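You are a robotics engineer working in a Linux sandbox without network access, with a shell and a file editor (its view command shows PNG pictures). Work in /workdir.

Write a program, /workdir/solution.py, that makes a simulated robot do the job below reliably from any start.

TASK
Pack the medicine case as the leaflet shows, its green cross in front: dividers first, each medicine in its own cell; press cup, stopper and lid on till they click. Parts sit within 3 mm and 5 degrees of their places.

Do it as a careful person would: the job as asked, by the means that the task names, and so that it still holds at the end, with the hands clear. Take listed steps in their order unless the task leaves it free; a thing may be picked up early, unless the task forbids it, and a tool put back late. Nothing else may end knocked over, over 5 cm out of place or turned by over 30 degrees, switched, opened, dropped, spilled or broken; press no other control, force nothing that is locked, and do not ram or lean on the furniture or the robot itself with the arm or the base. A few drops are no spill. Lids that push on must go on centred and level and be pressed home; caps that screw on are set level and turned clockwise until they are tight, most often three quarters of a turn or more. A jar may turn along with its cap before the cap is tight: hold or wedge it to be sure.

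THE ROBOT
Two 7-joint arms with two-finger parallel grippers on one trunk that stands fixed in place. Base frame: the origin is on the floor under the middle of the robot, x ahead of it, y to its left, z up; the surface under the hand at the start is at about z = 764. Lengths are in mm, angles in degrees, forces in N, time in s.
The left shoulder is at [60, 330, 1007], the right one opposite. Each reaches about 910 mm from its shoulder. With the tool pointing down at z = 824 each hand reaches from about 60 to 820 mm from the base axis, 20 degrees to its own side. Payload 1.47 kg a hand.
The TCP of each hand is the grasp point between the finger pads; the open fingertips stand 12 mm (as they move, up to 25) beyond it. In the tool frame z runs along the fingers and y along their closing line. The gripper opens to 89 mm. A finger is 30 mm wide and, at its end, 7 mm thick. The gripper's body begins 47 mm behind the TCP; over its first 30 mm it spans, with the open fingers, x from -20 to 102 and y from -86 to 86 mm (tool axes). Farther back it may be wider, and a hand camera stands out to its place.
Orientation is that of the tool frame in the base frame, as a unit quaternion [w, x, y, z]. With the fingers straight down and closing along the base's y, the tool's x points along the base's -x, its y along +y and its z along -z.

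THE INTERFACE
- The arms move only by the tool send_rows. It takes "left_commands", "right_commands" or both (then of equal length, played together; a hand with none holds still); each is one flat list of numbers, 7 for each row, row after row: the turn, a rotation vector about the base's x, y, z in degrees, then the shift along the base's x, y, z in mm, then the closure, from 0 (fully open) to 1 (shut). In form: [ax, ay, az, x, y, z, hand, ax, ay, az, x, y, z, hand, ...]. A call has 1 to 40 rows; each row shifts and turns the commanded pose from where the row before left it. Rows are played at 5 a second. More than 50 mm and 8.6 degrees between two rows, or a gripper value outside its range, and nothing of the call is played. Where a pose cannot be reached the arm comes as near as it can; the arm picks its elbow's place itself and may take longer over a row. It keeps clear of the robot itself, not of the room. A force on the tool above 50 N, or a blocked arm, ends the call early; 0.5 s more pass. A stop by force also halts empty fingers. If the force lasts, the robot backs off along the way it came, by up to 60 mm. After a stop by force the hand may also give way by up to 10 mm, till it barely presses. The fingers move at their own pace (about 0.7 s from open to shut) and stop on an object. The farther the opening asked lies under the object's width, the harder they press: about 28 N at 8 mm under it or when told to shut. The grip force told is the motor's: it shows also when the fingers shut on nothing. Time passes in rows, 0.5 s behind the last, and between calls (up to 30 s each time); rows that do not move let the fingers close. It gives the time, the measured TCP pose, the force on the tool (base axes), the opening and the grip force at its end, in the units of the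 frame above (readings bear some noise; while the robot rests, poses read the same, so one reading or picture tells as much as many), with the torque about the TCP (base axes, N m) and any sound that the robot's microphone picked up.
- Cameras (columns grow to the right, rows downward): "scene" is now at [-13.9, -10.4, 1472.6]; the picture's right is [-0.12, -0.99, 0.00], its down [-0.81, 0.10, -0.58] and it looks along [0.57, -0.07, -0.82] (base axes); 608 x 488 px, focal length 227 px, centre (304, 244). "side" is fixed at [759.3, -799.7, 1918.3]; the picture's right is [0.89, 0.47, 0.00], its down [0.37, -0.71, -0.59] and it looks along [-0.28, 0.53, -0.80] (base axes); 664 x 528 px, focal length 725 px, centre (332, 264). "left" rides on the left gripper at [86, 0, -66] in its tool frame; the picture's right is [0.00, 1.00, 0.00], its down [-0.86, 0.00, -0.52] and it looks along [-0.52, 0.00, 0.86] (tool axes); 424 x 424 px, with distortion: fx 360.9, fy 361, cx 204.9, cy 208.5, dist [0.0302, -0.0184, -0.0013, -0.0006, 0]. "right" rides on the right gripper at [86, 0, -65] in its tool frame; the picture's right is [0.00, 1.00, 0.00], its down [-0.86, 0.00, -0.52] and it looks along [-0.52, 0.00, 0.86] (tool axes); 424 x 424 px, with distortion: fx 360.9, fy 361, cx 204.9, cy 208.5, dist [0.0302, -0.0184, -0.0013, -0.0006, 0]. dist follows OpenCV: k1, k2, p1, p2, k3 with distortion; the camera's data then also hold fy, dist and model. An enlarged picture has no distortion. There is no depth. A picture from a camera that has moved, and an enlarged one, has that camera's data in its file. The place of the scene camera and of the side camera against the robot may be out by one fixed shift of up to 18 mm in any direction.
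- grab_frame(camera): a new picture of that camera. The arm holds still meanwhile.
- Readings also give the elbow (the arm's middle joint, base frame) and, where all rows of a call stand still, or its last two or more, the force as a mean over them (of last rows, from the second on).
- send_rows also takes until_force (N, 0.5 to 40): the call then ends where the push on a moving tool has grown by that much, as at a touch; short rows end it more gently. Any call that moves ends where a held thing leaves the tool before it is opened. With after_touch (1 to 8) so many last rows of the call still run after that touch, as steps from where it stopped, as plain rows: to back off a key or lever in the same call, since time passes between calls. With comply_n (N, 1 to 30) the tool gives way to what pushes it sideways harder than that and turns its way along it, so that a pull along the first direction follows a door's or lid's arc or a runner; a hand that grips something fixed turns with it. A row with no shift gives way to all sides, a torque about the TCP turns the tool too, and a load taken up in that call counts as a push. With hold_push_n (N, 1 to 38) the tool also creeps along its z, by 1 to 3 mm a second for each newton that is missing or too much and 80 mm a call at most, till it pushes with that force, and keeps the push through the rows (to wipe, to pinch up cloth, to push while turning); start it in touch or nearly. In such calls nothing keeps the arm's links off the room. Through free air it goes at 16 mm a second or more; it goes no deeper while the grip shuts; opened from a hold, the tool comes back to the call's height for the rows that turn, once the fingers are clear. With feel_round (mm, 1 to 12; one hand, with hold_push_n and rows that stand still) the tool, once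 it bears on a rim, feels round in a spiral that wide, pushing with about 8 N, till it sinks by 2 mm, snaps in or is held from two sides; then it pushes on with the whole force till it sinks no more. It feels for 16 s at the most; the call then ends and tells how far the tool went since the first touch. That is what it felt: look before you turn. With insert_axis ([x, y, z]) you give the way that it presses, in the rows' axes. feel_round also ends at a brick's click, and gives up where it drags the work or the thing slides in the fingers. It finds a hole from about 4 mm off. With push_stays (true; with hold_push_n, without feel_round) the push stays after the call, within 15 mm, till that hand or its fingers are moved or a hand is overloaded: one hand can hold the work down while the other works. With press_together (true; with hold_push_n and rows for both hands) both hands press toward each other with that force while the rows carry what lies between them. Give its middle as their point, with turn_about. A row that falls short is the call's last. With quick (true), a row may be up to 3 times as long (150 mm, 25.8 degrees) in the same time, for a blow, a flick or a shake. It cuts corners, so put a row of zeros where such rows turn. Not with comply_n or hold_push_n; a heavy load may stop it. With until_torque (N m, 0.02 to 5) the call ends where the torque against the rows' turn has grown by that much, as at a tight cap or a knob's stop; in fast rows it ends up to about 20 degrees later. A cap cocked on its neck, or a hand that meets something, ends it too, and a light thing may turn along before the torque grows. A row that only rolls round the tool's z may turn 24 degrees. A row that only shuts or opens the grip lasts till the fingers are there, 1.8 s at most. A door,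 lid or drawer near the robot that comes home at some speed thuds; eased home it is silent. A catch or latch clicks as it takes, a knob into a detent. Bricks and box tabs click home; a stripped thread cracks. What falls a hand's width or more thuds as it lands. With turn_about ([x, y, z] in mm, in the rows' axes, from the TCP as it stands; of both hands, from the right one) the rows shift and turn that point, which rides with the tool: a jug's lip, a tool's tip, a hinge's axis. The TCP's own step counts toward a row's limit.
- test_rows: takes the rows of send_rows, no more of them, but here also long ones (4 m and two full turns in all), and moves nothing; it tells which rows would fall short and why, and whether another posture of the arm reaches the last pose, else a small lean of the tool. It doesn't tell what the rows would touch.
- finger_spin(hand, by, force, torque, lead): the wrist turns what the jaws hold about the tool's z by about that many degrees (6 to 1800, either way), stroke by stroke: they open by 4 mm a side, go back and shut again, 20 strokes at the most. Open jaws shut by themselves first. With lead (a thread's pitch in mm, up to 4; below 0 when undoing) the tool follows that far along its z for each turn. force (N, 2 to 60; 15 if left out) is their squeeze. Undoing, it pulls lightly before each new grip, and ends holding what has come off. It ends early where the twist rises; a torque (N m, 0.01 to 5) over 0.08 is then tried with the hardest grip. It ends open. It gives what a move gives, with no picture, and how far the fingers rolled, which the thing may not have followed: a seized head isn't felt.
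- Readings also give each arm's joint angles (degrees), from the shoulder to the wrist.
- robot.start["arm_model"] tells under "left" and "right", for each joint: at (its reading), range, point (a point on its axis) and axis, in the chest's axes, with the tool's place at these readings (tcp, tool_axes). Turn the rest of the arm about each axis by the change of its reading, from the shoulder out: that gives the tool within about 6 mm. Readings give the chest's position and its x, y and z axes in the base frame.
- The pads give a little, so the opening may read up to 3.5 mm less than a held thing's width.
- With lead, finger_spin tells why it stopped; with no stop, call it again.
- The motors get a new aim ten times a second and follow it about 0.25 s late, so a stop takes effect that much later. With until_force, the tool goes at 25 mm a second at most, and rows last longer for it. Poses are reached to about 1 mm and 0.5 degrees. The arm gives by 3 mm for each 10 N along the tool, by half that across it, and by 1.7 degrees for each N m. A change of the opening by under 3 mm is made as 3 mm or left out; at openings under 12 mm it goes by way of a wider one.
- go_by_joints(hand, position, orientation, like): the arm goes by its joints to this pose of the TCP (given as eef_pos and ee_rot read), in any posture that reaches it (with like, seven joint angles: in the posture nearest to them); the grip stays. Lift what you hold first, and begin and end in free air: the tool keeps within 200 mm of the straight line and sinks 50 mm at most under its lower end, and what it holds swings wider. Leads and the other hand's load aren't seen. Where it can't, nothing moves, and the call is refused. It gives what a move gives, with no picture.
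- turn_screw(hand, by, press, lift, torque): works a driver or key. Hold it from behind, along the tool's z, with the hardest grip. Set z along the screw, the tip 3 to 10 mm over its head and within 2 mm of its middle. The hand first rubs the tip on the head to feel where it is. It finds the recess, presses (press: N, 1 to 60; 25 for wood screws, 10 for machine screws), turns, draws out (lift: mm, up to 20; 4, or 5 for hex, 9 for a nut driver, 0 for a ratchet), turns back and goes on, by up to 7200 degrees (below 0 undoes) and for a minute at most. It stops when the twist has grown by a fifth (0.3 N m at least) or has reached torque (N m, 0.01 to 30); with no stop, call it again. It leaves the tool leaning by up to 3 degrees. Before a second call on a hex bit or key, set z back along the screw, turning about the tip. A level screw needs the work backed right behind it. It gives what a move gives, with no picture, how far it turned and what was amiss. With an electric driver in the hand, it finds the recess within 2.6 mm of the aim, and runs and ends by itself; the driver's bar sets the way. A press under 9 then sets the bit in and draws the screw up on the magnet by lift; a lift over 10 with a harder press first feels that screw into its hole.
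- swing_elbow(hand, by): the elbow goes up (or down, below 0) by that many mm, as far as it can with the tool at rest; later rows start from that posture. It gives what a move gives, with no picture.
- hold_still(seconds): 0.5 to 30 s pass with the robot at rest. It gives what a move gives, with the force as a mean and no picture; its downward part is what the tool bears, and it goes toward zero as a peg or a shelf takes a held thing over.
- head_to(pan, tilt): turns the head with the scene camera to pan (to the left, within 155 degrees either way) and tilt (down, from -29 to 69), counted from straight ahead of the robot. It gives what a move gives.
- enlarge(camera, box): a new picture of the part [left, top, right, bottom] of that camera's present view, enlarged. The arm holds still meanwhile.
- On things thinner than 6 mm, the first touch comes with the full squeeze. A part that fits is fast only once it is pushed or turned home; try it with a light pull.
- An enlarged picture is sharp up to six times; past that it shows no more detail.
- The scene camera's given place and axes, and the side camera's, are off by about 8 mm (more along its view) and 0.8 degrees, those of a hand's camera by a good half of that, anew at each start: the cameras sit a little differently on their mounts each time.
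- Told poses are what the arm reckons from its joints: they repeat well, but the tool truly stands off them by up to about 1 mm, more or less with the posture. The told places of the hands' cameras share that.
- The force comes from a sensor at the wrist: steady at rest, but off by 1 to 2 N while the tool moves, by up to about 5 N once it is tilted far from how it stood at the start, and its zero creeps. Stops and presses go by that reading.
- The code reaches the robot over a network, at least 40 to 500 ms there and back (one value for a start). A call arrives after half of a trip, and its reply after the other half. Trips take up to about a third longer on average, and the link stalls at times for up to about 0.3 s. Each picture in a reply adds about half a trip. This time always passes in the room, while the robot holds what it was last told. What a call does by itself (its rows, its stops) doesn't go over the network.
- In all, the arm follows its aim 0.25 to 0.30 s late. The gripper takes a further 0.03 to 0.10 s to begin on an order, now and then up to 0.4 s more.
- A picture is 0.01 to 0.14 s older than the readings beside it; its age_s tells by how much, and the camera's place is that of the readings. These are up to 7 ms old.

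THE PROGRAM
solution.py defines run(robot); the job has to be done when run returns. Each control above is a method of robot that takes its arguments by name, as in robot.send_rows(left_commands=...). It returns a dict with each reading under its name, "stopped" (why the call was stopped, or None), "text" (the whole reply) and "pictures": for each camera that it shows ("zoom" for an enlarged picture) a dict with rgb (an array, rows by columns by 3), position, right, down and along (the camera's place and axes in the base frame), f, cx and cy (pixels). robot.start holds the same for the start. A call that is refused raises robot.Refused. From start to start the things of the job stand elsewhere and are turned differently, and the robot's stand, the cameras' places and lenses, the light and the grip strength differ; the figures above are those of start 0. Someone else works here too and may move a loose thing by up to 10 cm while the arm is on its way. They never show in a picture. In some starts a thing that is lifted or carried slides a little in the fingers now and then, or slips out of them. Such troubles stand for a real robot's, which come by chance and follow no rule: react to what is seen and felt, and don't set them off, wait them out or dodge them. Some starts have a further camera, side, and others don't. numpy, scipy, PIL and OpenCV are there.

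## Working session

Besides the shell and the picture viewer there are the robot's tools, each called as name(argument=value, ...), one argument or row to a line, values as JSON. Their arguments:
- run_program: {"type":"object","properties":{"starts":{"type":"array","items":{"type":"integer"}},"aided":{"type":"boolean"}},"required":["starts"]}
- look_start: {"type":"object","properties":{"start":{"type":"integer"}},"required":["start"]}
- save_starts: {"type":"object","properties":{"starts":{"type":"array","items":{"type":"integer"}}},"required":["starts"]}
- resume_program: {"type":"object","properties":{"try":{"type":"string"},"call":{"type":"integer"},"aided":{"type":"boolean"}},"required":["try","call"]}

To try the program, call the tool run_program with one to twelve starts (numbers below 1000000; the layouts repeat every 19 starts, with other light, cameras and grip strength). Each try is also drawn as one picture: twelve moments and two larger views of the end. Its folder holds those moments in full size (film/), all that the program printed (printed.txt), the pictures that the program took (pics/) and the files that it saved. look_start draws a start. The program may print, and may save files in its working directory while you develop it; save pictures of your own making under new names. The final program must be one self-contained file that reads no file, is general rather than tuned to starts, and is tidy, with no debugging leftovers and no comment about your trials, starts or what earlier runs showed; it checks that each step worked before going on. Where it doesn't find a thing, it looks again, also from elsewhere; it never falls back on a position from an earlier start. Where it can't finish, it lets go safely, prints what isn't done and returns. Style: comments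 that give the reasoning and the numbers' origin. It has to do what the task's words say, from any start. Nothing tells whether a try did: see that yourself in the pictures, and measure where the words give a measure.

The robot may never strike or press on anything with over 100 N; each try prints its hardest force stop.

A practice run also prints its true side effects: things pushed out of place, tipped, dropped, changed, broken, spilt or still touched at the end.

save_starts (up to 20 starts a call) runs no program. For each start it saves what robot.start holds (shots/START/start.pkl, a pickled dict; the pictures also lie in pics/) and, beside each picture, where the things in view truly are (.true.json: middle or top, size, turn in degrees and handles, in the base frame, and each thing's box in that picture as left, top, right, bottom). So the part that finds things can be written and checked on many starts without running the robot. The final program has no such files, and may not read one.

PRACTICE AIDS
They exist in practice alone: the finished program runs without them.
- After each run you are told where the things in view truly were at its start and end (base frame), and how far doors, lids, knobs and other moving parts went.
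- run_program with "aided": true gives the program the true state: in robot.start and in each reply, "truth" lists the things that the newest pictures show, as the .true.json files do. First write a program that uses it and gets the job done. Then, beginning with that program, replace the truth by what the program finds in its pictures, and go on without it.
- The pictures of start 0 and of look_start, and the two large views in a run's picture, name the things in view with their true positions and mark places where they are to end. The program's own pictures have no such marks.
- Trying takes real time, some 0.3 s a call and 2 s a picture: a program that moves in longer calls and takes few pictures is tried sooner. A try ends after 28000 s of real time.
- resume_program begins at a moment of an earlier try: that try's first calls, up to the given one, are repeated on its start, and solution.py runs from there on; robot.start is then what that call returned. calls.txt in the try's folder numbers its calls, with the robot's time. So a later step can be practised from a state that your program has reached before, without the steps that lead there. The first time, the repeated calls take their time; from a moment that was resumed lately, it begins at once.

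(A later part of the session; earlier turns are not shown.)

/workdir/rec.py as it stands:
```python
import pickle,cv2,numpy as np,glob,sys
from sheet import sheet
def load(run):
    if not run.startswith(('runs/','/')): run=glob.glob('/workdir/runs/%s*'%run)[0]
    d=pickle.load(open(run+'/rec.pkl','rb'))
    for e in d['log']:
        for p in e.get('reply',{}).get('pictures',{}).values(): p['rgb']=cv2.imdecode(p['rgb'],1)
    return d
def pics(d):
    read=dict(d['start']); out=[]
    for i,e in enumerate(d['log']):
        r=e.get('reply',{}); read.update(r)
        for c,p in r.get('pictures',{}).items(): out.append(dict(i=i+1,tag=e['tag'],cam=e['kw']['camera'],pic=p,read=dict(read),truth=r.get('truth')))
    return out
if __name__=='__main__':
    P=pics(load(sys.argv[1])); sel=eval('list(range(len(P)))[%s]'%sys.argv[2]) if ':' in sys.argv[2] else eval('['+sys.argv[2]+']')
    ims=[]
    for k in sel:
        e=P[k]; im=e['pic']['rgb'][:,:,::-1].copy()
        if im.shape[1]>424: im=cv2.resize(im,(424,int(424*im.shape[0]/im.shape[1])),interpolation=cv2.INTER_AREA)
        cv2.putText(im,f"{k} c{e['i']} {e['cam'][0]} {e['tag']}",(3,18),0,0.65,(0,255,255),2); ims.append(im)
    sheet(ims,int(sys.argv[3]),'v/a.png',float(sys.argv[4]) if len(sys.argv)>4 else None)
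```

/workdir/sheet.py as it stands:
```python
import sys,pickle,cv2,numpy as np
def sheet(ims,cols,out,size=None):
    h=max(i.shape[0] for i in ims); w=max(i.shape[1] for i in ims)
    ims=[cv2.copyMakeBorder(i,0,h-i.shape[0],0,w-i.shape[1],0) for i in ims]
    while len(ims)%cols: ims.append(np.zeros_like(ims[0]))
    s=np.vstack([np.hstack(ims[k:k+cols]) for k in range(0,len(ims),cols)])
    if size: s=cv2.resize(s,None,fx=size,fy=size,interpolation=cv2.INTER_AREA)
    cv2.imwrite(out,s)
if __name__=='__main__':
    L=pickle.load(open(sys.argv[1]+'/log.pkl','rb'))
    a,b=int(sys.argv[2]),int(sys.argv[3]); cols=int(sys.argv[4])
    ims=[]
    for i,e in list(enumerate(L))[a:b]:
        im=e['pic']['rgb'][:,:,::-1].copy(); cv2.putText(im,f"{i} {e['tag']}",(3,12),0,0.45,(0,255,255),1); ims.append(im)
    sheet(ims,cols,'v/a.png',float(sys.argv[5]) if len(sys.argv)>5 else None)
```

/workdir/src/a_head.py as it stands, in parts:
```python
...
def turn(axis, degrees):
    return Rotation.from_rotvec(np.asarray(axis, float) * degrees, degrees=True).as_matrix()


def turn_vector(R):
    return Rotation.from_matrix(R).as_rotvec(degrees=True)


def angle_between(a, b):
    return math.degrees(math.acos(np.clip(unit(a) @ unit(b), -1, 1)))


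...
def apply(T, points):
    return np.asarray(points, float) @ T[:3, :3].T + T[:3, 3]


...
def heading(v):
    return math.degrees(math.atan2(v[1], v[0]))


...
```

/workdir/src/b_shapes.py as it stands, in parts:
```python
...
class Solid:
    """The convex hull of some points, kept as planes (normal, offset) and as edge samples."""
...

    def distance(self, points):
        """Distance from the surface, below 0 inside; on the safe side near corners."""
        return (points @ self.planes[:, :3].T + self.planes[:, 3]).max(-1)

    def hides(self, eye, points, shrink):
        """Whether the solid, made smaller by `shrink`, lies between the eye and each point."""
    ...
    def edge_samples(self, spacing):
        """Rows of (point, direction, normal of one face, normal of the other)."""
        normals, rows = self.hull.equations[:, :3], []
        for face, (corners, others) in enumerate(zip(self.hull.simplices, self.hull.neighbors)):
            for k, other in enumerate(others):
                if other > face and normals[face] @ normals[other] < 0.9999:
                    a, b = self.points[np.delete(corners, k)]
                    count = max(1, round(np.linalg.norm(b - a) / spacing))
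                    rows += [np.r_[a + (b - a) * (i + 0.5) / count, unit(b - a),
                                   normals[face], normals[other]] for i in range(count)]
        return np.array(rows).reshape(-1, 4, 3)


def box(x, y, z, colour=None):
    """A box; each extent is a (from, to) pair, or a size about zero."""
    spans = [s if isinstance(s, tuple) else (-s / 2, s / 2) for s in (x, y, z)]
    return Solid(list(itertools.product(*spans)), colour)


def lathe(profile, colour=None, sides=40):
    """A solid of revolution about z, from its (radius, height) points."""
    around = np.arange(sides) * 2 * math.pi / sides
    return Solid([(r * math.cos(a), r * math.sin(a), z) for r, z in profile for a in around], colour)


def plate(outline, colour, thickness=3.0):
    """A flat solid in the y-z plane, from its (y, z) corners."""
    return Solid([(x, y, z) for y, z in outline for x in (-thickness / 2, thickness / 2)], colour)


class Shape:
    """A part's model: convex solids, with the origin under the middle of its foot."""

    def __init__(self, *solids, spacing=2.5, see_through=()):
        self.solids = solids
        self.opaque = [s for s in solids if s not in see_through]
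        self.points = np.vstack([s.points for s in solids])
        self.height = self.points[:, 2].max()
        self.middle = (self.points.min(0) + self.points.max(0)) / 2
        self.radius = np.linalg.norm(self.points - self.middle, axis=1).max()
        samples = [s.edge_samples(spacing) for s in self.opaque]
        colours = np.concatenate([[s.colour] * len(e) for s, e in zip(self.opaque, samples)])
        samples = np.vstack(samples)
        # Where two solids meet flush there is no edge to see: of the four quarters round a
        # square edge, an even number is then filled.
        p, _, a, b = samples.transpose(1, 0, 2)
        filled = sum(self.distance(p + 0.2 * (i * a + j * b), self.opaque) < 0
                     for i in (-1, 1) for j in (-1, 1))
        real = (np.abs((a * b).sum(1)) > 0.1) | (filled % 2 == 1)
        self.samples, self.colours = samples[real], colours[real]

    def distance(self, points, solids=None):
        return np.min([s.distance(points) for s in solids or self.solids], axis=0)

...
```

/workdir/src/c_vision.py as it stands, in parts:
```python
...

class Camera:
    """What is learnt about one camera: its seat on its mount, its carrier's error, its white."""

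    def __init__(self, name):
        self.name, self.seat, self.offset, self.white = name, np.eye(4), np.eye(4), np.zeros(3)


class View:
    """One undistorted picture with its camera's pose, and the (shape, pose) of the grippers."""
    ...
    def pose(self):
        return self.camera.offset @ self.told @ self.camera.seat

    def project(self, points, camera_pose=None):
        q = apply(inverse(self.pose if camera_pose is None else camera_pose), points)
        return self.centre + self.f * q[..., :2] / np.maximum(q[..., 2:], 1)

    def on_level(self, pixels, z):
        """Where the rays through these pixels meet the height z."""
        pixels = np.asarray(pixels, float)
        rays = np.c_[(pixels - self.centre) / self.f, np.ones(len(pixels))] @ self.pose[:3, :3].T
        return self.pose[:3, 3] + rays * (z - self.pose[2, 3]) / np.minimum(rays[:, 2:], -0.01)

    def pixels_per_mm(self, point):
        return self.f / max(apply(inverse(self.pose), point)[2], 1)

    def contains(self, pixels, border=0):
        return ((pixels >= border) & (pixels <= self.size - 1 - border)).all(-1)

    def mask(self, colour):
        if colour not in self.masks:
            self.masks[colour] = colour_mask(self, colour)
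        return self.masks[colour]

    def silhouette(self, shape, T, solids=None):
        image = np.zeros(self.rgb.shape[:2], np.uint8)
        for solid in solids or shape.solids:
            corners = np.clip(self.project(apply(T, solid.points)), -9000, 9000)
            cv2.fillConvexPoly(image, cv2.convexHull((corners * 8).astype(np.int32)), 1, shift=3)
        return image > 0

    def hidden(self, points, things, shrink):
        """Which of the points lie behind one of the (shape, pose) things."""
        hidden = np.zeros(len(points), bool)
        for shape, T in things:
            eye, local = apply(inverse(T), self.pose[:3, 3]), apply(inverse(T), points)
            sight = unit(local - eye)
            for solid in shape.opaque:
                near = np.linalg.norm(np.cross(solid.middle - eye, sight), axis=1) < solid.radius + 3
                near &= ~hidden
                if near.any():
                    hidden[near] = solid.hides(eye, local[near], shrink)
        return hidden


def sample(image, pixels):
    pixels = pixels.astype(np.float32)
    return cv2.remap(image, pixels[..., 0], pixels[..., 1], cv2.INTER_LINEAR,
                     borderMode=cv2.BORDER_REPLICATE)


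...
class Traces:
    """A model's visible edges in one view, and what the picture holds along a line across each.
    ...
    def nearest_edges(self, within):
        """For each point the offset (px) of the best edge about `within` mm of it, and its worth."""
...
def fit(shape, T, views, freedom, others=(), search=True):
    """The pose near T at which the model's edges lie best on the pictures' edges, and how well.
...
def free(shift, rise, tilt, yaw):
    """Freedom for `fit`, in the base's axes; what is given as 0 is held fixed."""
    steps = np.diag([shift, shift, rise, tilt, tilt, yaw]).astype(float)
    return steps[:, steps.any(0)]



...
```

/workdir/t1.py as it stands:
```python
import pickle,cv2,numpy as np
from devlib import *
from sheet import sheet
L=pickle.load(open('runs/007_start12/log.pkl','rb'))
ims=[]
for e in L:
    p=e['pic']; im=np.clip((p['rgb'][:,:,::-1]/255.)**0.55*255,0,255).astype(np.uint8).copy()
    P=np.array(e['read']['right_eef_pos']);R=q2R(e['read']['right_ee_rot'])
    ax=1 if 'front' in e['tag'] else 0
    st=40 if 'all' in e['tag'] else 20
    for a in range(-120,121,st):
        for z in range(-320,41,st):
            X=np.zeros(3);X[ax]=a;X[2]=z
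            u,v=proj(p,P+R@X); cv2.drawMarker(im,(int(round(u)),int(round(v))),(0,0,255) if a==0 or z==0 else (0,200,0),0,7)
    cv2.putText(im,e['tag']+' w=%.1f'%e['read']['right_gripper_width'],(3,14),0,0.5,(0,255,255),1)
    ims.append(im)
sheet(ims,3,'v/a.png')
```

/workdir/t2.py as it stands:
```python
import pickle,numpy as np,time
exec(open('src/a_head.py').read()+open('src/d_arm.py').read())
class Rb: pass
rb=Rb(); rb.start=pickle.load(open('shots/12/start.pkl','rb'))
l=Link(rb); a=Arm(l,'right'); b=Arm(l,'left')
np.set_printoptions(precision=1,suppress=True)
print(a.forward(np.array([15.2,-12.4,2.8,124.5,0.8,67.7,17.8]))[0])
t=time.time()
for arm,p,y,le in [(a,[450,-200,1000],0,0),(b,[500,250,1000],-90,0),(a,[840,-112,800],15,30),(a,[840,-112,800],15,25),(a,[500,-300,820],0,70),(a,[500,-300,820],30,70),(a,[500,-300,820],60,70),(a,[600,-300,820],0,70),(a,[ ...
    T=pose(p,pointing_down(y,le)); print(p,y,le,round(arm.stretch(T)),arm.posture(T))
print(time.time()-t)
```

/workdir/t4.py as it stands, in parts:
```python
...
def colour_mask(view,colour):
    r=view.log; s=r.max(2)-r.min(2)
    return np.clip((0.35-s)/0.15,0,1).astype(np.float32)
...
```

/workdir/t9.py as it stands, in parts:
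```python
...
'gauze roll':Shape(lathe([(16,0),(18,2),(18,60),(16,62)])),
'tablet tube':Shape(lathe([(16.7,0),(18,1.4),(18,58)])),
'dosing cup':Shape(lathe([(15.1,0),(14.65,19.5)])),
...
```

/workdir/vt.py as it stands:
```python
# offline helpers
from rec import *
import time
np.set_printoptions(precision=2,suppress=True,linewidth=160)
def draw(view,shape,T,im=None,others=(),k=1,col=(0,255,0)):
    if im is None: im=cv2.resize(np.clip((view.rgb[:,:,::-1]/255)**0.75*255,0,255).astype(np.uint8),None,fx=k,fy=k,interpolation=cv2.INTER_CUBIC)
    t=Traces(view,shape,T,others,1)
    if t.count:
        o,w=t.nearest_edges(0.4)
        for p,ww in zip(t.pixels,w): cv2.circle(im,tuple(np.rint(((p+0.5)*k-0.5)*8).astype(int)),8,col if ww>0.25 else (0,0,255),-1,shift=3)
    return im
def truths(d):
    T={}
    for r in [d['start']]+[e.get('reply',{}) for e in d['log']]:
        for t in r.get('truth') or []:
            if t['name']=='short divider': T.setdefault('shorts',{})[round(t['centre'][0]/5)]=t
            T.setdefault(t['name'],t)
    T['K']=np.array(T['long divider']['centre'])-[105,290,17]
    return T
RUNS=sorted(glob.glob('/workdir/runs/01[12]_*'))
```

View /workdir/v/a.png

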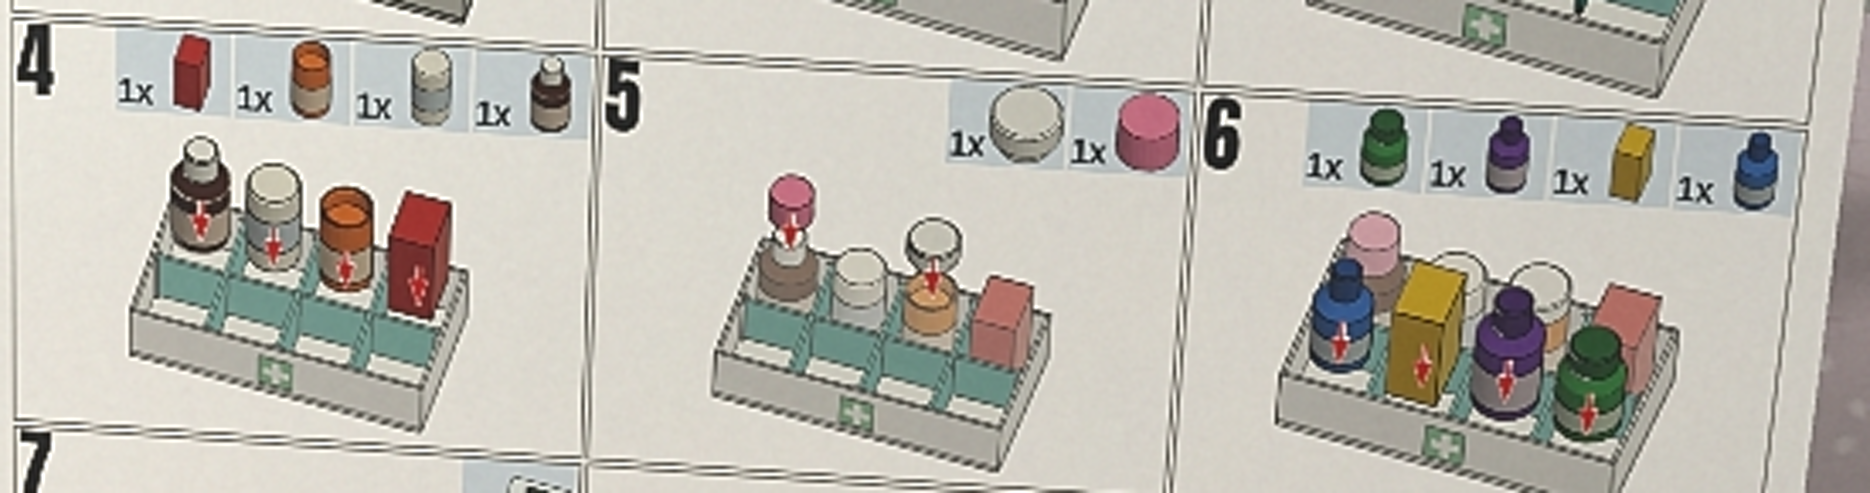

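```bash
cd /workdir && rm -f v/a.png && python3 - <<'E'
from rec import *
ims=[]
for r in ['012_start19','012_start28']:
    P=pics(load(r))
    ims+=[e['pic']['rgb'][:,:,::-1] for e in P if e['tag']=='racks']
P=pics(load('012_start19')); ims+=[e['pic']['rgb'][:,:,::-1] for e in P if e['tag']=='survey']
sheet(ims,4,'v/a.png')
E
```

```text
(no output)
```

View /workdir/v/a.png

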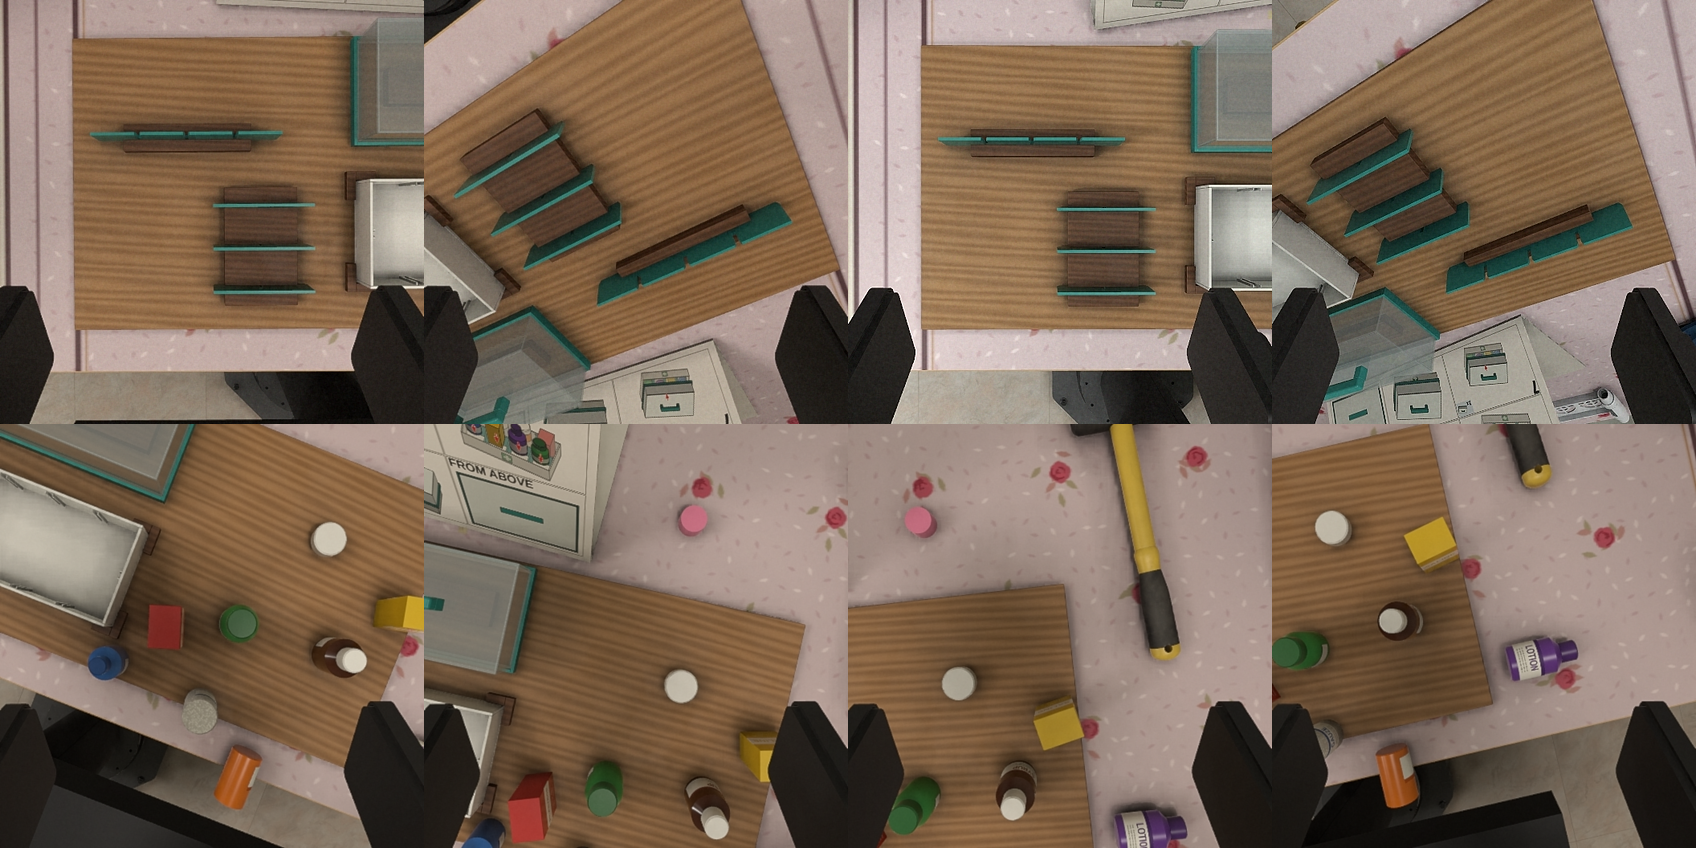

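```bash
cd /workdir && python3 - <<'E'
s=open('src/b_shapes.py').read()
s=s.replace('''        return np.array(rows).reshape(-1, 4, 3)

''','''        return np.array(rows).reshape(-1, 4, 3)

    def surface(self, spacing):
        """Points all over the surface, about `spacing` apart, the corners among them."""
        points = []
        for a, b, c in self.points[self.hull.simplices]:
            n = math.ceil(np.linalg.norm([a - b, b - c, c - a], axis=1).max() / spacing)
            points += [(i * a + j * b + (n - i - j) * c) / n
                       for i in range(n + 1) for j in range(n + 1 - i)]
        points = np.vstack([self.points, points])
        return points[np.unique(np.rint(points / spacing * 1.2), axis=0, return_index=True)[1]]

''')
s=s.replace('''def lathe(profile, colour=None, sides=40):
    """A solid of revolution about z, from its (radius, height) points."""''','''def bevelled(x, y, z, bevel, colour):
    """A box as above, with its edges bevelled."""
    plain = box(x, y, z)
    inward = bevel * np.sign(plain.middle - plain.points)
    return Solid(np.vstack([plain.points + inward * (1 - axis) for axis in (X, Y, Z)]), colour)


def frame(length_x, length_y, wall, z, colour):
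    """The four walls of a rectangle with these outer lengths."""
    x, y = length_x / 2, length_y / 2
    return [box((-x, wall - x), length_y, z, colour), box((x - wall, x), length_y, z, colour),
            box(length_x - 2 * wall, (-y, wall - y), z, colour),
            box(length_x - 2 * wall, (y - wall, y), z, colour)]


def lathe(colour, *profile, sides=40):
    """A solid of revolution about z, from its (radius, height) points."""''')
s=s.replace('''def plate(outline, colour, thickness=3.0):
    """A flat solid in the y-z plane, from its (y, z) corners."""
    return Solid([(x, y, z) for y, z in outline for x in (-thickness / 2, thickness / 2)], colour)
''','''def plate(*outline):
    """A piece of a divider, 3 mm thick in the y-z plane, from its (y, z) corners."""
    return Solid([(x, y, z) for y, z in outline for x in (-1.5, 1.5)], "teal")
''')
s=s.replace('''    def __init__(self, *solids, spacing=2.5, see_through=()):
        self.solids = solids
        self.opaque = [s for s in solids if s not in see_through]
''','''    def __init__(self, *solids, spacing=2.5):
        self.solids = solids
''').replace("for s in self.opaque]","for s in solids]").replace("zip(self.opaque, samples)","zip(solids, samples)").replace("(i * a + j * b), self.opaque) < 0\n                     for i","(i * a + j * b)) < 0 for i")
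s=s.replace('''    def distance(self, points, solids=None):
        return np.min([s.distance(points) for s in solids or self.solids], axis=0)''','''    def distance(self, points):
        return np.min([s.distance(points) for s in self.solids], axis=0)''')
open('src/b_shapes.py','w').write(s)
s=open('src/c_vision.py').read()
s=s.replace("shape.opaque","shape.solids")
s=s.replace('''    def mask(self, colour):
        if colour not in self.masks:
            self.masks[colour] = colour_mask(self, colour)
        return self.masks[colour]

    def silhouette(self, shape, T, solids=None):
        image = np.zeros(self.rgb.shape[:2], np.uint8)
        for solid in solids or shape.solids:
            corners = np.clip(self.project(apply(T, solid.points)), -9000, 9000)
            cv2.fillConvexPoly(image, cv2.convexHull((corners * 8).astype(np.int32)), 1, shift=3)
        return image > 0
''','''    def mask(self, colour):
        """From 0 to 1 for each pixel: how surely it has this colour."""
        if colour not in self.masks:
            rgb = cv2.GaussianBlur(self.rgb + 1, (0, 0), 1.0) / self.camera.white
            hue, saturation, value = cv2.split(cv2.cvtColor(rgb, cv2.COLOR_RGB2HSV))
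            if colour == "white":       # the tablecloth is pale too, but 8 % short of green
                pinkness = (rgb[..., 0] + rgb[..., 2]) / 2 / rgb[..., 1] - 1
                tests = [(0.04 - np.abs(pinkness)) / 0.025, (0.22 - saturation) / 0.06,
                         (value - 0.35) / 0.1]
            else:
                middle, spread, dull, vivid, brightest = COLOURS[colour]
                tests = [(spread - np.abs((hue - middle + 180) % 360 - 180)) / 4,
                         (saturation - dull) / 0.08, (vivid - saturation) / 0.08,
                         (brightest - value) / 0.08, (value - 0.1) / 0.05]
            self.masks[colour] = np.clip(0.5 + np.min(tests, axis=0), 0, 1)
        return self.masks[colour]

    def silhouette(self, things):
        image = np.zeros(self.rgb.shape[:2], np.uint8)
        for shape, T in things:
            paint(image, self.project, shape, T)
        return image
''')
s=s.replace('''class Camera:''','''# Middle and spread of the hue, least and most saturation and most brightness of the parts'
# colours, measured against the case's white. The wood has hue 25 to 31 and saturation under 0.52.
COLOURS = {"brown": (12, 13, 0.3, 2, 0.45), "orange": (23, 11, 0.64, 2, 9),
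           "yellow": (46, 9, 0.55, 2, 9), "green": (122, 28, 0.25, 2, 9),
           "teal": (172, 14, 0.28, 2, 9), "blue": (219, 15, 0.3, 2, 9),
           "purple": (276, 24, 0.25, 2, 9), "pink": (341, 17, 0.27, 0.54, 9),
           "red": (1, 11, 0.53, 2, 9), "wood": (28, 8, 0.32, 0.6, 9)}


class Camera:''').replace("np.eye(4), np.eye(4), np.zeros(3)","np.eye(4), np.eye(4), None")
s=s.replace('''def sample(image, pixels):''','''def paint(image, project, shape, T):
    for solid in shape.solids:
        corners = np.clip(project(apply(T, solid.points)), -9000, 9000)
        cv2.fillConvexPoly(image, cv2.convexHull((corners * 8).astype(np.int32)), 1, shift=3)


def sample(image, pixels):''')
open('src/c_vision.py','w').write(s)
E
cat > src/e_parts.py <<'E'


# -------------------------------------------------------------------------------- the parts
# All sizes were measured in the hand cameras' pictures. The case's frame has its origin under the
# middle of its foot, x away from the green cross and y to the left, as the leaflet shows it.

FLOOR, RIM = 4.0, 40.0              # heights in the case
ROW, PITCH = 27.25, 50.75           # the cells' middles: x is +-ROW, and PITCH apart along y
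BOARD_STEP = 8.0                    # the case stands on a board this thick, on the table

CASE = Shape(box(112, 206, (0.7, 4.7), "white"), *frame(112, 206, 3, (4.7, RIM), "white"), spacing=4)
HANDLE = Shape(bevelled(12, 79, (74, 84), 1.2, "teal"), box(12, (-39, -31), (58.4, 75), "teal"),
               box(12, (31, 39), (58.4, 75), "teal"))
LID = Shape(*HANDLE.solids, *frame(120, 213.6, 3.2, (0, 11.3), "teal"), box(112, 206, (8, 58.4)),
            spacing=4)
LONG_DIVIDER = Shape(
    plate((-96.5, 0), (96.5, 0), (99.5, 3), (99.5, 17), (-99.5, 17), (-99.5, 3)),
    *[plate((a, 17), (b, 17), (b, 34), (a, 34))
      for a, b in ((-99.5, -52.75), (-48.75, -2), (2, 48.75), (52.75, 99.5))], spacing=3)
SHORT_DIVIDER = Shape(
    plate((-52.5, 17), (52.5, 17), (52.5, 34), (-52.5, 34)),
    *[plate((2 * s, 0), (49.5 * s, 0), (52.5 * s, 3), (52.5 * s, 17), (2 * s, 17)) for s in (-1, 1)])


def bottle(colour, radius, shoulder, cap_radius, neck, height, cap_colour=None):
    body = lathe(colour, (radius - 2, 0), (radius, 2), *shoulder, (cap_radius, neck))
    cap = lathe(cap_colour or colour, (cap_radius, neck), (cap_radius, height - 1.5),
                (cap_radius - 1.5, height))
    return Shape(body, cap)


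class Part:
    """A thing to pack. `pose` is where it was last measured, None while that isn't known.

    `kind` tells its symmetry and how it can rest; `marker` is the piece of it that has its colour.
    """

    def __init__(self, name, kind, colour, shape, goal, marker=None, label=0.75):
        self.name, self.kind, self.colour, self.shape, self.goal = name, kind, colour, shape, goal
        self.marker, self.label = marker or shape, label
        self.pose, self.packed = None, False

    @property
    def thing(self):
        return self.shape, self.pose


def leaflet_steps():
    """The parts in the leaflet's order, each with its place in the case's frame."""
    def cell(row, column, height=0.0):
        return pose([row * ROW, (1.5 - column) * PITCH, FLOOR + height])

    def carton(name, colour, goal):
        return Part(name, "carton", colour, Shape(box(42, 31, (0, 64), colour)), goal)

    def round_part(name, shape, goal, **more):
        return Part(name, "round", shape.solids[0].colour, shape, goal, **more)

    gauze = Shape(lathe("white", (16, 0), (18, 2), (18, 60), (16, 62)))
    tube = Shape(lathe("orange", (16.7, 0), (18, 1.4), (18, 58)))
    stopper = Shape(lathe("white", (13.5, 0), (15.5, 3), (15.5, 8)),
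                    lathe("white", (18, 8), (18, 18.5), (16.5, 20)))
    cup = Shape(lathe("pink", (15.1, 0), (14.65, 19.5)))
    return [
        Part("long divider", "divider", "teal", LONG_DIVIDER, pose([0, 0, FLOOR]), label=0),
        *[Part(f"short divider {k + 1}", "divider", "teal", SHORT_DIVIDER,
               pose([0, (k - 1) * PITCH, FLOOR], turn(Z, 90)), label=0) for k in range(3)],
        carton("plasters", "red", cell(1, 3)),
        round_part("tablet tube", tube, cell(1, 2)),
        round_part("gauze", gauze, cell(1, 1)),
        round_part("syrup", bottle("brown", 20, [(20, 48)], 11.6, 56.5, 74, "white"), cell(1, 0)),
        round_part("stopper", stopper, cell(1, 2, 50)),
        round_part("cup", cup, cell(1, 0, 57), label=0),
        round_part("balm", bottle("green", 20, [(20, 36.5), (19.2, 41.2)], 15, 46, 60), cell(-1, 3)),
        round_part("lotion", bottle("purple", 20, [(20, 50)], 11.4, 58, 76), cell(-1, 2)),
        carton("saline", "yellow", cell(-1, 1)),
        round_part("eye drops", bottle("blue", 17.5, [(17.5, 40)], 8.9, 47.5, 66), cell(-1, 0)),
        Part("lid", "lid", "teal", LID, pose([0, 0, RIM - 8]), marker=HANDLE, label=0)]
E
cat > src/f_find.py <<'E'


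# ---------------------------------------------------------------------------- finding parts

class Patch:
    """The piece of a view round a point, coarsely sampled, as evidence for or against a part."""

    def __init__(self, view, part, near, reach, others):
        self.view, self.marker, self.near = view, part.marker, near
        self.grain = max(part.marker.radius / 40, 1.25)         # mm a pixel
        self.margin = math.ceil(reach / self.grain)
        self.inner = math.ceil((1.2 * part.marker.radius + 5) / self.grain)
        self.step, self.origin = self.grain * view.pixels_per_mm(near), view.project(near)
        steps = np.arange(-self.inner - self.margin, self.inner + self.margin + 1) * self.step
        pixels = self.origin + np.dstack(np.meshgrid(steps, steps))
        depth = view.f / view.pixels_per_mm(near)
        coarse = pixels[::2, ::2]
        points = apply(view.pose, np.dstack([(coarse - view.centre) / view.f,
                                             np.ones(coarse.shape[:2])]).reshape(-1, 3) * depth)
        hidden = view.hidden(points, list(others) + view.grippers, -1).reshape(coarse.shape[:2])
        hidden = hidden.repeat(2, 0).repeat(2, 1)[:len(steps), :len(steps)]
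        self.seen = (view.contains(pixels) & ~hidden).astype(np.float32)
        self.colour = sample(view.mask(part.colour), pixels) * self.seen
        self.own = np.maximum(self.colour, part.label * sample(view.mask("white"), pixels) * self.seen)

    def contrast(self, R, shifts):
        """For the marker turned by R and shifted from `near`: colour inside less colour round it.

        Returned with the share of the marker that is in sight, as the weight of this view.
        """
        inside = np.zeros((2 * self.inner + 1,) * 2, np.uint8)
        paint(inside, lambda p: (self.view.project(p) - self.origin) / self.step + self.inner,
              self.marker, pose(self.near - R @ self.marker.middle, R))
        ring = cv2.dilate(inside, np.ones((3, 3), np.uint8), iterations=round(4 / self.grain)) - inside
        at = np.rint((self.view.project(self.near + shifts) - self.origin) / self.step).astype(int)
        u, v = np.clip(at + self.margin, 0, 2 * self.margin).T

        def mean(image, where):
            return cv2.matchTemplate(image, where / np.float32(max(where.sum(), 1)), cv2.TM_CCORR)[v, u]

        # White counts as a label only beside enough of the part's own colour.
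        own = np.minimum(mean(self.own, inside), 2.5 * mean(self.colour, inside))
        seen = mean(self.seen, inside)
        return own - mean(self.colour, ring) * seen, seen


def contrast(patches, R, shifts):
    found = np.array([patch.contrast(R, shifts) for patch in patches]).sum(0)
    return found[0] / (found[1] + 0.1 + 0.03 * len(patches))


def rest_turns(part, closely):
    """The turns in which a part may be found: standing, lying, and from close by also leaning."""
    def about_z(R, step, whole=360):
        return [turn(Z, yaw) @ R for yaw in range(0, whole, step)]

    if part.kind == "lid":
        return about_z(np.eye(3), 6, 180)
    if part.kind == "divider":
        return about_z(np.eye(3), 5, 180) + about_z(turn(Y, 90), 6)
    if part.kind == "carton":
        turns = [R for side in (np.eye(3), turn(X, 90), turn(Y, 90)) for R in about_z(side, 18, 180)]
        leaning = [turn(axis, 18) for axis in (X, Y, -X, -Y)]
        return turns + [R @ standing for R in leaning * closely for standing in turns[:10]]
    turns = [np.eye(3)] + about_z(turn(X, 90), 30)
    if part.name in ("stopper", "cup", "tablet tube"):
        turns += [turn(X, 180)]
    return turns + [R for tilt in (15, 30, 50) * closely for R in about_z(turn(X, tilt), 30)]


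def judge(part, T, views, others):
    """How well the pictures bear out this pose: the edges' quality and the colour's contrast."""
    worth = [t.nearest_edges(0.4)[1] for t in (Traces(v, part.shape, T, others, 1) for v in views)
             if t.count > 5]
    patches = [Patch(v, part, apply(T, part.marker.middle), 1, others) for v in views]
    return (float(np.concatenate(worth).mean()) if worth else 0.0,
            float(contrast(patches, T[:3, :3], np.zeros((1, 3)))[0]))


def guesses(part, near, reach, views, others, levels, closely):
    """Poses near a point that match the colour's outline, best first, each with its contrast."""
    views = [view for view in views if view.contains(view.project(near), -15)]
    patches = [Patch(view, part, near, 1.3 * reach + 12, others) for view in views]
    steps = np.arange(-reach, reach + 1, 2.5)
    grid = np.array(list(itertools.product(steps, steps, levels)))
    found = []
    for R in rest_turns(part, closely) if views else []:
        middle = R @ part.marker.middle
        shifts = grid + Z * (middle[2] - (part.shape.points @ R[2]).min() - near[2])
        scores = contrast(patches, R, shifts)
        found.append((scores.max(), pose(near + shifts[scores.argmax()] - middle, R)))
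    return sorted(found, key=lambda item: -item[0])


def blobs(part, view, known, level):
    """Where things of the part's colour and about its size are, outside the known things."""
    mask = (view.mask(part.colour) > 0.5) & (view.silhouette(list(known) + view.grippers) == 0)
    mask = cv2.morphologyEx(mask.astype(np.uint8), cv2.MORPH_OPEN, np.ones((2, 2), np.uint8))
    mask = cv2.morphologyEx(mask, cv2.MORPH_CLOSE, np.ones((3, 3), np.uint8))
    _, _, stats, centres = cv2.connectedComponentsWithStats(mask)
    points = view.on_level(centres[1:], level)
    sizes = np.sort(np.ptp(part.marker.points, axis=0))
    return [p for p, area in zip(points, stats[1:, cv2.CC_STAT_AREA])
            if 0.3 * sizes[0] * sizes[1] < area / view.pixels_per_mm(p) ** 2 < 2.5 * sizes[1] * sizes[2]]
E
cat > dv.py <<'E'
# offline vision helpers: calibrated views of a recorded run
import os
for f in ['a_head','b_shapes','c_vision','e_parts','f_find']: exec(open(f'/workdir/src/{f}.py').read())
exec(open('/workdir/vt.py').read())
TN={'plasters':'plaster carton','tablet tube':'tablet tube','gauze':'gauze roll','syrup':'cough syrup bottle','stopper':'tube stopper','cup':'dosing cup','balm':'balm jar','lotion':'lotion bottle','saline':'saline carton','eye drops':'eye drop bottle','lid':'case lid','long divider':'long divider'}
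FING=Shape(box(31,(44,57),(-30,12)),box(31,(-57,-44),(-30,12)))
def prepared(run):
    d=load(run); Tt=truths(d); P=pics(d); K=pose(Tt['K']); cams={c:Camera(c) for c in ('left','right','scene')}
    for e in P:
        g=[]
        if e['cam']!='scene':
            w,x,y,z=e['read'][e['cam']+'_ee_rot']; g=[(FING,pose(e['read'][e['cam']+'_eef_pos'],Rotation.from_quat([x,y,z,w]).as_matrix()))]
        e['view']=View(e['pic'],cams[e['cam']],g)
    cal=pickle.load(open(run+'/cal.pkl','rb'))
    for c in cal: cams[c].seat=cal[c][0]; cams[c].white=(np.exp(np.median(cal[c][2],axis=0))-14).astype(np.float32); cams[c].K=cal[c][1]
    return d,Tt,P,cams
E
cat > t11.py <<'E'
exec(open('dv.py').read())
parts=leaflet_steps()
for run in RUNS:
    d,Tt,P,cams=prepared(run); K=cams['right'].K; out=[]; t0=time.time()
    views=[e['view'] for e in P if e['tag']=='survey']; known=[(CASE,K)]
    for part in sorted(parts[4:-1],key=lambda p:(p.colour=='white',p.name)):
        cands=[]
        for v in views:
            for p in blobs(part,v,known,K[2,3]+part.marker.middle[2]*0.8):
                if all(np.linalg.norm(p-c)>20 for c in cands): cands.append(p)
        res=[]
        for p in cands:
            g=guesses(part,p,20,views,known,[K[2,3]-8,K[2,3]],False)
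            if g and g[0][0]>0.25:
                T,q=fit(part.shape,g[0][1],views,free(3,2,8,8),known); res.append((*judge(part,T,views,known),g[0][0],T))
        res.sort(key=lambda r:-r[0]-r[1]); tr=np.array(Tt[TN[part.name]]['centre'])
        err=[np.linalg.norm(apply(r[3],part.shape.middle)-tr) for r in res]
        wrong=[r for r,e in zip(res,err) if e>15]
        out.append('%s:%d'%(part.name[:4],len(cands))+(' %.0fmm %.2f/%.2f'%(err[0],*res[0][:2]) if res else ' NONE')+(' (%.2f/%.2f)'%wrong[0][:2] if wrong else ''))
        if res: known.append((part.shape,res[0][3]))
    print(run[-2:],'%.0fs'%(time.time()-t0),' | '.join(out),flush=True)
E
python3 t11.py
```

```text
20 4s balm:1 1mm 0.54/0.72 | cup:7 1mm 0.84/0.79 (0.28/0.37) | eye :1 2mm 0.63/0.79 | loti:1 2mm 0.59/0.76 | plas:1 3mm 0.60/0.60 | sali:3 9mm 0.44/0.64 (0.24/0.36) | syru:1 3mm 0.58/0.61 | tabl:1 6mm 0.54/0.61 | gauz:5 3mm 0.60/0.66 (0.66/0.58) | stop:4 5mm 0.62/0.70 (0.41/0.49)
19 5s balm:1 1mm 0.57/0.70 | cup:7 1mm 0.73/0.81 (0.53/0.24) | eye :1 2mm 0.62/0.62 | loti:1 3mm 0.62/0.66 | plas:1 3mm 0.63/0.74 | sali:2 1mm 0.69/0.76 (0.33/0.33) | syru:1 1mm 0.62/0.59 | tabl:1 8mm 0.39/0.59 | gauz:4 1mm 0.54/0.72 (0.61/0.42) | stop:3 2mm 0.62/0.86 (0.42/0.62)
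24 6s balm:1 1mm 0.54/0.67 | cup:7 1mm 0.71/0.63 (0.31/0.35) | eye :1 1mm 0.58/0.70 | loti:2 1mm 0.58/0.74 (0.36/0.53) | plas:1 20mm 0.62/0.69 (0.62/0.69) | sali:3 1mm 0.70/0.70 (0.35/0.32) | syru:1 1mm 0.56/0.61 | tabl:1 1mm 0.45/0.66 | gauz:4 2mm 0.45/0.79 (0.37/0.58) | stop:3 2mm 0.52/0.84 (0.36/0.24)
25 4s balm:1 1mm 0.51/0.75 | cup:7 0mm 0.67/0.84 (0.43/0.36) | eye :1 1mm 0.61/0.66 | loti:1 2mm 0.53/0.69 | plas:1 1mm 0.64/0.74 | sali:2 15mm 0.68/0.64 (0.68/0.64) | syru:1 0mm 0.56/0.62 | tabl:1 1mm 0.53/0.62 | gauz:3 3mm 0.47/0.79 (0.44/0.63) | stop:3 2mm 0.65/0.84 (0.15/0.48)
26 6s balm:1 1mm 0.53/0.69 | cup:7 2mm 0.52/0.84 (0.50/0.23) | eye :1 1mm 0.59/0.71 | loti:1 3mm 0.47/0.59 | plas:1 1mm 0.62/0.63 | sali:2 1mm 0.65/0.76 (0.40/0.32) | syru:1 1mm 0.60/0.58 | tabl:1 3mm 0.61/0.32 | gauz:8 6mm 0.60/0.74 (0.49/0.72) | stop:5 2mm 0.62/0.79 (0.38/0.55)
28 6s balm:1 6mm 0.51/0.59 | cup:6 1mm 0.74/0.82 (0.38/0.34) | eye :1 1mm 0.64/0.80 | loti:1 1mm 0.63/0.69 | plas:2 1mm 0.71/0.76 | sali:3 1mm 0.67/0.69 (0.31/0.36) | syru:1 4mm 0.52/0.56 | tabl:1 1mm 0.55/0.60 | gauz:4 3mm 0.62/0.82 (0.33/0.58) | stop:6 2mm 0.57/0.83 (0.59/0.44)
29 5s balm:1 2mm 0.51/0.51 | cup:7 2mm 0.71/0.79 (0.40/0.38) | eye :2 2mm 0.59/0.78 (0.38/0.55) | loti:1 2mm 0.59/0.80 | plas:1 2mm 0.64/0.70 | sali:2 2mm 0.75/0.75 (0.39/0.33) | syru:2 2mm 0.66/0.51 (0.30/0.44) | tabl:1 4mm 0.44/0.54 | gauz:5 7mm 0.55/0.69 (0.73/0.30) | stop:4 3mm 0.60/0.83 (0.27/0.49)
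33 5s balm:1 1mm 0.51/0.67 | cup:7 2mm 0.66/0.84 (0.46/0.27) | eye :1 1mm 0.62/0.68 | loti:1 3mm 0.58/0.63 | plas:1 1mm 0.74/0.77 | sali:2 18mm 0.42/0.61 (0.42/0.61) | syru:1 2mm 0.63/0.50 | tabl:2 2mm 0.59/0.61 | gauz:7 2mm 0.61/0.73 (0.42/0.69) | stop:6 3mm 0.66/0.83 (0.31/0.59)
34 5s balm:1 5mm 0.55/0.67 | cup:7 1mm 0.68/0.80 (0.37/0.38) | eye :1 4mm 0.50/0.58 | loti:1 1mm 0.62/0.70 | plas:2 2mm 0.66/0.69 | sali:2 1mm 0.64/0.75 (0.37/0.31) | syru:1 1mm 0.60/0.56 | tabl:1 1mm 0.48/0.64 | gauz:4 1mm 0.55/0.79 (0.38/0.58) | stop:4 2mm 0.67/0.87 (0.29/0.33)
35 6s balm:1 1mm 0.50/0.68 | cup:7 2mm 0.75/0.81 (0.45/0.31) | eye :1 1mm 0.62/0.72 | loti:1 2mm 0.61/0.74 | plas:1 1mm 0.70/0.69 | sali:4 2mm 0.72/0.67 (0.51/0.36) | syru:2 1mm 0.63/0.59 | tabl:1 2mm 0.57/0.50 | gauz:5 2mm 0.55/0.73 (0.33/0.57) | stop:5 2mm 0.65/0.87 (0.36/0.33)
36 6s balm:1 1mm 0.52/0.60 | cup:7 2mm 0.66/0.83 (0.38/0.33) | eye :1 2mm 0.66/0.73 | loti:2 4mm 0.63/0.67 (0.30/0.44) | plas:1 27mm 0.48/0.58 (0.48/0.58) | sali:4 3mm 0.75/0.79 (0.52/0.36) | syru:1 2mm 0.63/0.57 | tabl:1 2mm 0.48/0.58 | gauz:4 1mm 0.51/0.80 (0.54/0.64) | stop:3 2mm 0.66/0.86 (0.23/0.54)
```

```bash
cd /workdir && cat >> src/f_find.py <<'E'


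def tilt(T):
    return angle_between(T[:3, 2], Z)


def turn_between(part, A, B):
    """The angle between two poses of a part, leaving out what its symmetry hides."""
    if part.kind == "round":
        return angle_between(A[:3, 2], B[:3, 2])
    return min(np.linalg.norm(turn_vector(A[:3, :3] @ turn(Z, yaw) @ B[:3, :3].T)) for yaw in (0, 180))


def gap_between(part, A, B):
    return np.linalg.norm(apply(A, part.shape.middle) - apply(B, part.shape.middle))


def best_fit(part, starts, views, others):
    """Fits each start and returns the best as (pose, quality, contrast), or None."""
    tried, found = [], []
    for T in starts:
        if any(turn_between(part, T, t) < 12 and gap_between(part, T, t) < 5 for t in tried):
            continue
        tried.append(T)
        lean = 2 if part.kind in ("divider", "lid") else 9
        T = fit(part.shape, T, views, free(3, 3, lean, 9 if part.kind == "carton" else 4), others)[0]
        found.append((T, *judge(part, T, views, others)))
        if len(found) == 5:
            break
    return max(found, key=lambda f: f[1] + 0.7 * f[2], default=None)
E
cat > t12.py <<'E'
exec(open('dv.py').read())
parts=leaflet_steps(); rng=np.random.default_rng(0)
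for run in RUNS:
    d,Tt,P,cams=prepared(run); K=cams['right'].K; out=[]; t0=time.time(); off=K[:3,3]-Tt['K']
    known=[(CASE,K)]
    for part in parts[4:-1]:
        views=[e['view'] for e in P if e['tag']==TN[part.name]]; t=Tt[TN[part.name]]; tr=np.array(t['centre'])+off
        g=guesses(part,tr+rng.uniform(-8,8,3),15,views,known,K[2,3]+np.array([-8,-4,0]),True)
        T,q,c=best_fit(part,[x[1] for x in g],views,known)
        e=apply(T,part.shape.middle)-tr
        s='%s %.1f %.0f/%.0f'%(part.name[:4],np.linalg.norm(e),tilt(T),t['tilt'])
        if part.kind=='carton': s+=' y%.1f'%((heading(T[:3,1])-t['yaw']+90)%180-90)
        out.append(s+' %.2f/%.2f'%(q,c))
    print(run[-2:],'%.0fs'%(time.time()-t0),'|'.join(out),flush=True)
E
python3 t12.py
```

```text
20 6s plas 3.1 1/0 y0.0 0.71/0.66|tabl 10.4 13/0 0.48/0.78|gauz 2.0 0/0 0.49/0.58|syru 1.4 0/0 0.71/0.67|stop 2.0 30/30 0.65/0.86|cup 0.9 0/0 0.74/0.79|balm 1.4 0/0 0.59/0.77|loti 1.4 0/0 0.67/0.78|sali 3.6 15/15 y0.0 0.75/0.77|eye  1.5 0/0 0.65/0.77
19 6s plas 0.4 0/0 y-0.1 0.67/0.75|tabl 0.5 90/90 0.67/0.74|gauz 0.6 0/0 0.52/0.75|syru 0.3 0/0 0.66/0.62|stop 1.3 4/0 0.66/0.84|cup 0.7 0/0 0.68/0.85|balm 0.4 0/0 0.60/0.77|loti 1.4 91/90 0.60/0.75|sali 1.9 4/0 y-0.3 0.58/0.78|eye  0.3 0/0 0.67/0.76
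24 6s plas 0.6 16/16 y0.2 0.59/0.73|tabl 0.3 0/0 0.70/0.84|gauz 0.7 0/0 0.51/0.77|syru 0.4 0/0 0.67/0.62|stop 0.5 34/34 0.65/0.87|cup 0.6 0/0 0.78/0.80|balm 0.4 0/0 0.61/0.77|loti 0.6 90/90 0.63/0.83|sali 0.3 0/0 y-0.2 0.66/0.79|eye  0.3 0/0 0.67/0.77
25 7s plas 0.8 0/0 y0.3 0.60/0.78|tabl 0.3 0/0 0.75/0.82|gauz 0.7 0/0 0.56/0.82|syru 0.2 0/0 0.67/0.61|stop 0.7 0/0 0.73/0.85|cup 0.5 0/0 0.69/0.81|balm 0.4 0/0 0.57/0.77|loti 0.7 90/90 0.62/0.76|sali 1.4 16/17 y0.5 0.67/0.81|eye  0.2 0/0 0.66/0.79
26 7s plas 0.4 0/0 y0.8 0.63/0.71|tabl 0.5 0/0 0.70/0.66|gauz 0.7 0/0 0.54/0.84|syru 0.7 0/0 0.75/0.62|stop 0.8 9/0 0.54/0.83|cup 1.1 29/29 0.76/0.86|balm 0.7 0/0 0.61/0.71|loti 0.5 0/0 0.66/0.75|sali 0.7 0/0 y0.8 0.63/0.79|eye  0.5 0/0 0.69/0.74
28 7s plas 0.6 0/0 y-0.2 0.62/0.76|tabl 0.7 0/0 0.71/0.73|gauz 0.9 1/0 0.57/0.84|syru 0.7 90/90 0.63/0.74|stop 1.8 0/0 0.72/0.84|cup 0.6 0/0 0.79/0.81|balm 0.4 0/0 0.63/0.74|loti 0.6 0/0 0.61/0.74|sali 0.7 0/0 y0.1 0.67/0.80|eye  0.8 0/0 0.66/0.81
29 6s plas 0.6 0/0 y-0.2 0.67/0.76|tabl 0.6 0/0 0.65/0.72|gauz 1.0 0/0 0.53/0.79|syru 0.4 0/0 0.65/0.61|stop 1.3 0/0 0.78/0.84|cup 0.2 0/0 0.58/0.84|balm 0.8 0/0 0.60/0.76|loti 0.9 0/0 0.60/0.77|sali 1.1 0/0 y-0.4 0.56/0.78|eye  0.4 90/90 0.56/0.84
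33 7s plas 0.3 0/0 y0.1 0.63/0.79|tabl 0.5 0/0 0.73/0.84|gauz 0.3 0/0 0.51/0.78|syru 0.6 0/0 0.73/0.60|stop 0.7 0/0 0.78/0.86|cup 0.8 24/24 0.70/0.86|balm 0.5 0/0 0.59/0.78|loti 0.3 0/0 0.60/0.76|sali 1.2 17/17 y0.1 0.63/0.82|eye  0.8 91/91 0.68/0.75
34 6s plas 0.5 0/0 y0.4 0.62/0.69|tabl 0.1 0/0 0.69/0.72|gauz 0.9 3/0 0.51/0.79|syru 0.4 1/0 0.69/0.64|stop 1.1 0/0 0.77/0.85|cup 0.3 0/0 0.78/0.82|balm 0.7 0/0 0.53/0.78|loti 0.3 0/0 0.63/0.73|sali 0.4 0/0 y-0.1 0.66/0.80|eye  0.5 1/0 0.67/0.81
35 6s plas 0.1 0/0 y-0.1 0.72/0.73|tabl 0.6 0/0 0.76/0.81|gauz 0.3 0/0 0.57/0.76|syru 0.4 0/0 0.68/0.64|stop 0.9 0/0 0.78/0.84|cup 1.0 0/0 0.81/0.81|balm 0.4 0/0 0.64/0.79|loti 0.8 90/90 0.64/0.82|sali 0.3 0/0 y0.6 0.71/0.79|eye  0.7 0/0 0.67/0.72
36 6s plas 0.7 14/14 y0.1 0.67/0.76|tabl 1.7 0/0 0.68/0.71|gauz 1.1 1/0 0.54/0.72|syru 1.6 0/0 0.64/0.63|stop 1.9 0/0 0.75/0.85|cup 1.3 0/0 0.69/0.83|balm 1.0 0/0 0.64/0.75|loti 0.6 90/90 0.62/0.74|sali 1.3 0/0 y1.5 0.60/0.85|eye  1.5 0/0 0.71/0.81
```

```bash
cd /workdir && python3 - <<'E'
from vt import *
d=load(RUNS[1]); m=d['start']['arm_model']['right']
for k,v in m.items(): print(k,np.array(v).round(1).tolist())
for r in RUNS:
    d=load(r); T=truths(d); l=T.get('medicine leaflet')
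    if l: print(np.array(l['centre'])-T['K'],l['yaw'],l['size'], np.array(T['case lid']['centre'])-T['K'], T['K'])
rep=[e for e in d['log'] if e['call']=='send_rows'][5]['reply']; print({k:v for k,v in rep.items() if k not in('truth','text')})
E
grep -h "test_rows" -A1 runs/00*/printed.txt | head; grep -n "test_rows" devlib.py t1.py t2.py | head
```

```text
at [81.2, -30.0, -46.5, 116.8, -21.3, 85.3, -139.3]
range [[-175.0, 175.0], [-116.0, 118.0], [-175.0, 175.0], [-3.0, 181.0], [-175.0, 175.0], [-95.0, 178.0], [-175.0, 175.0]]
point [[60.0, -330.0, 0.0], [60.0, -330.0, 0.0], [37.5, -474.8, 253.8], [79.9, -449.7, 271.8], [361.8, -244.8, 315.4], [361.8, -244.8, 315.4], [419.4, -195.3, 218.4]]
axis [[0.0, 0.0, 1.0], [-1.0, 0.2, 0.0], [-0.1, -0.5, 0.9], [-0.6, 0.7, 0.4], [0.8, 0.6, -0.1], [-0.7, 0.8, 0.0], [-0.0, -0.0, -1.0]]Traceback (most recent call last):
  File "<stdin>", line 3, in <module>
numpy._core._exceptions._UFuncOutputCastingError: Cannot cast ufunc 'multiply' output from dtype('float64') to dtype('bool') with casting rule 'same_kind'
```

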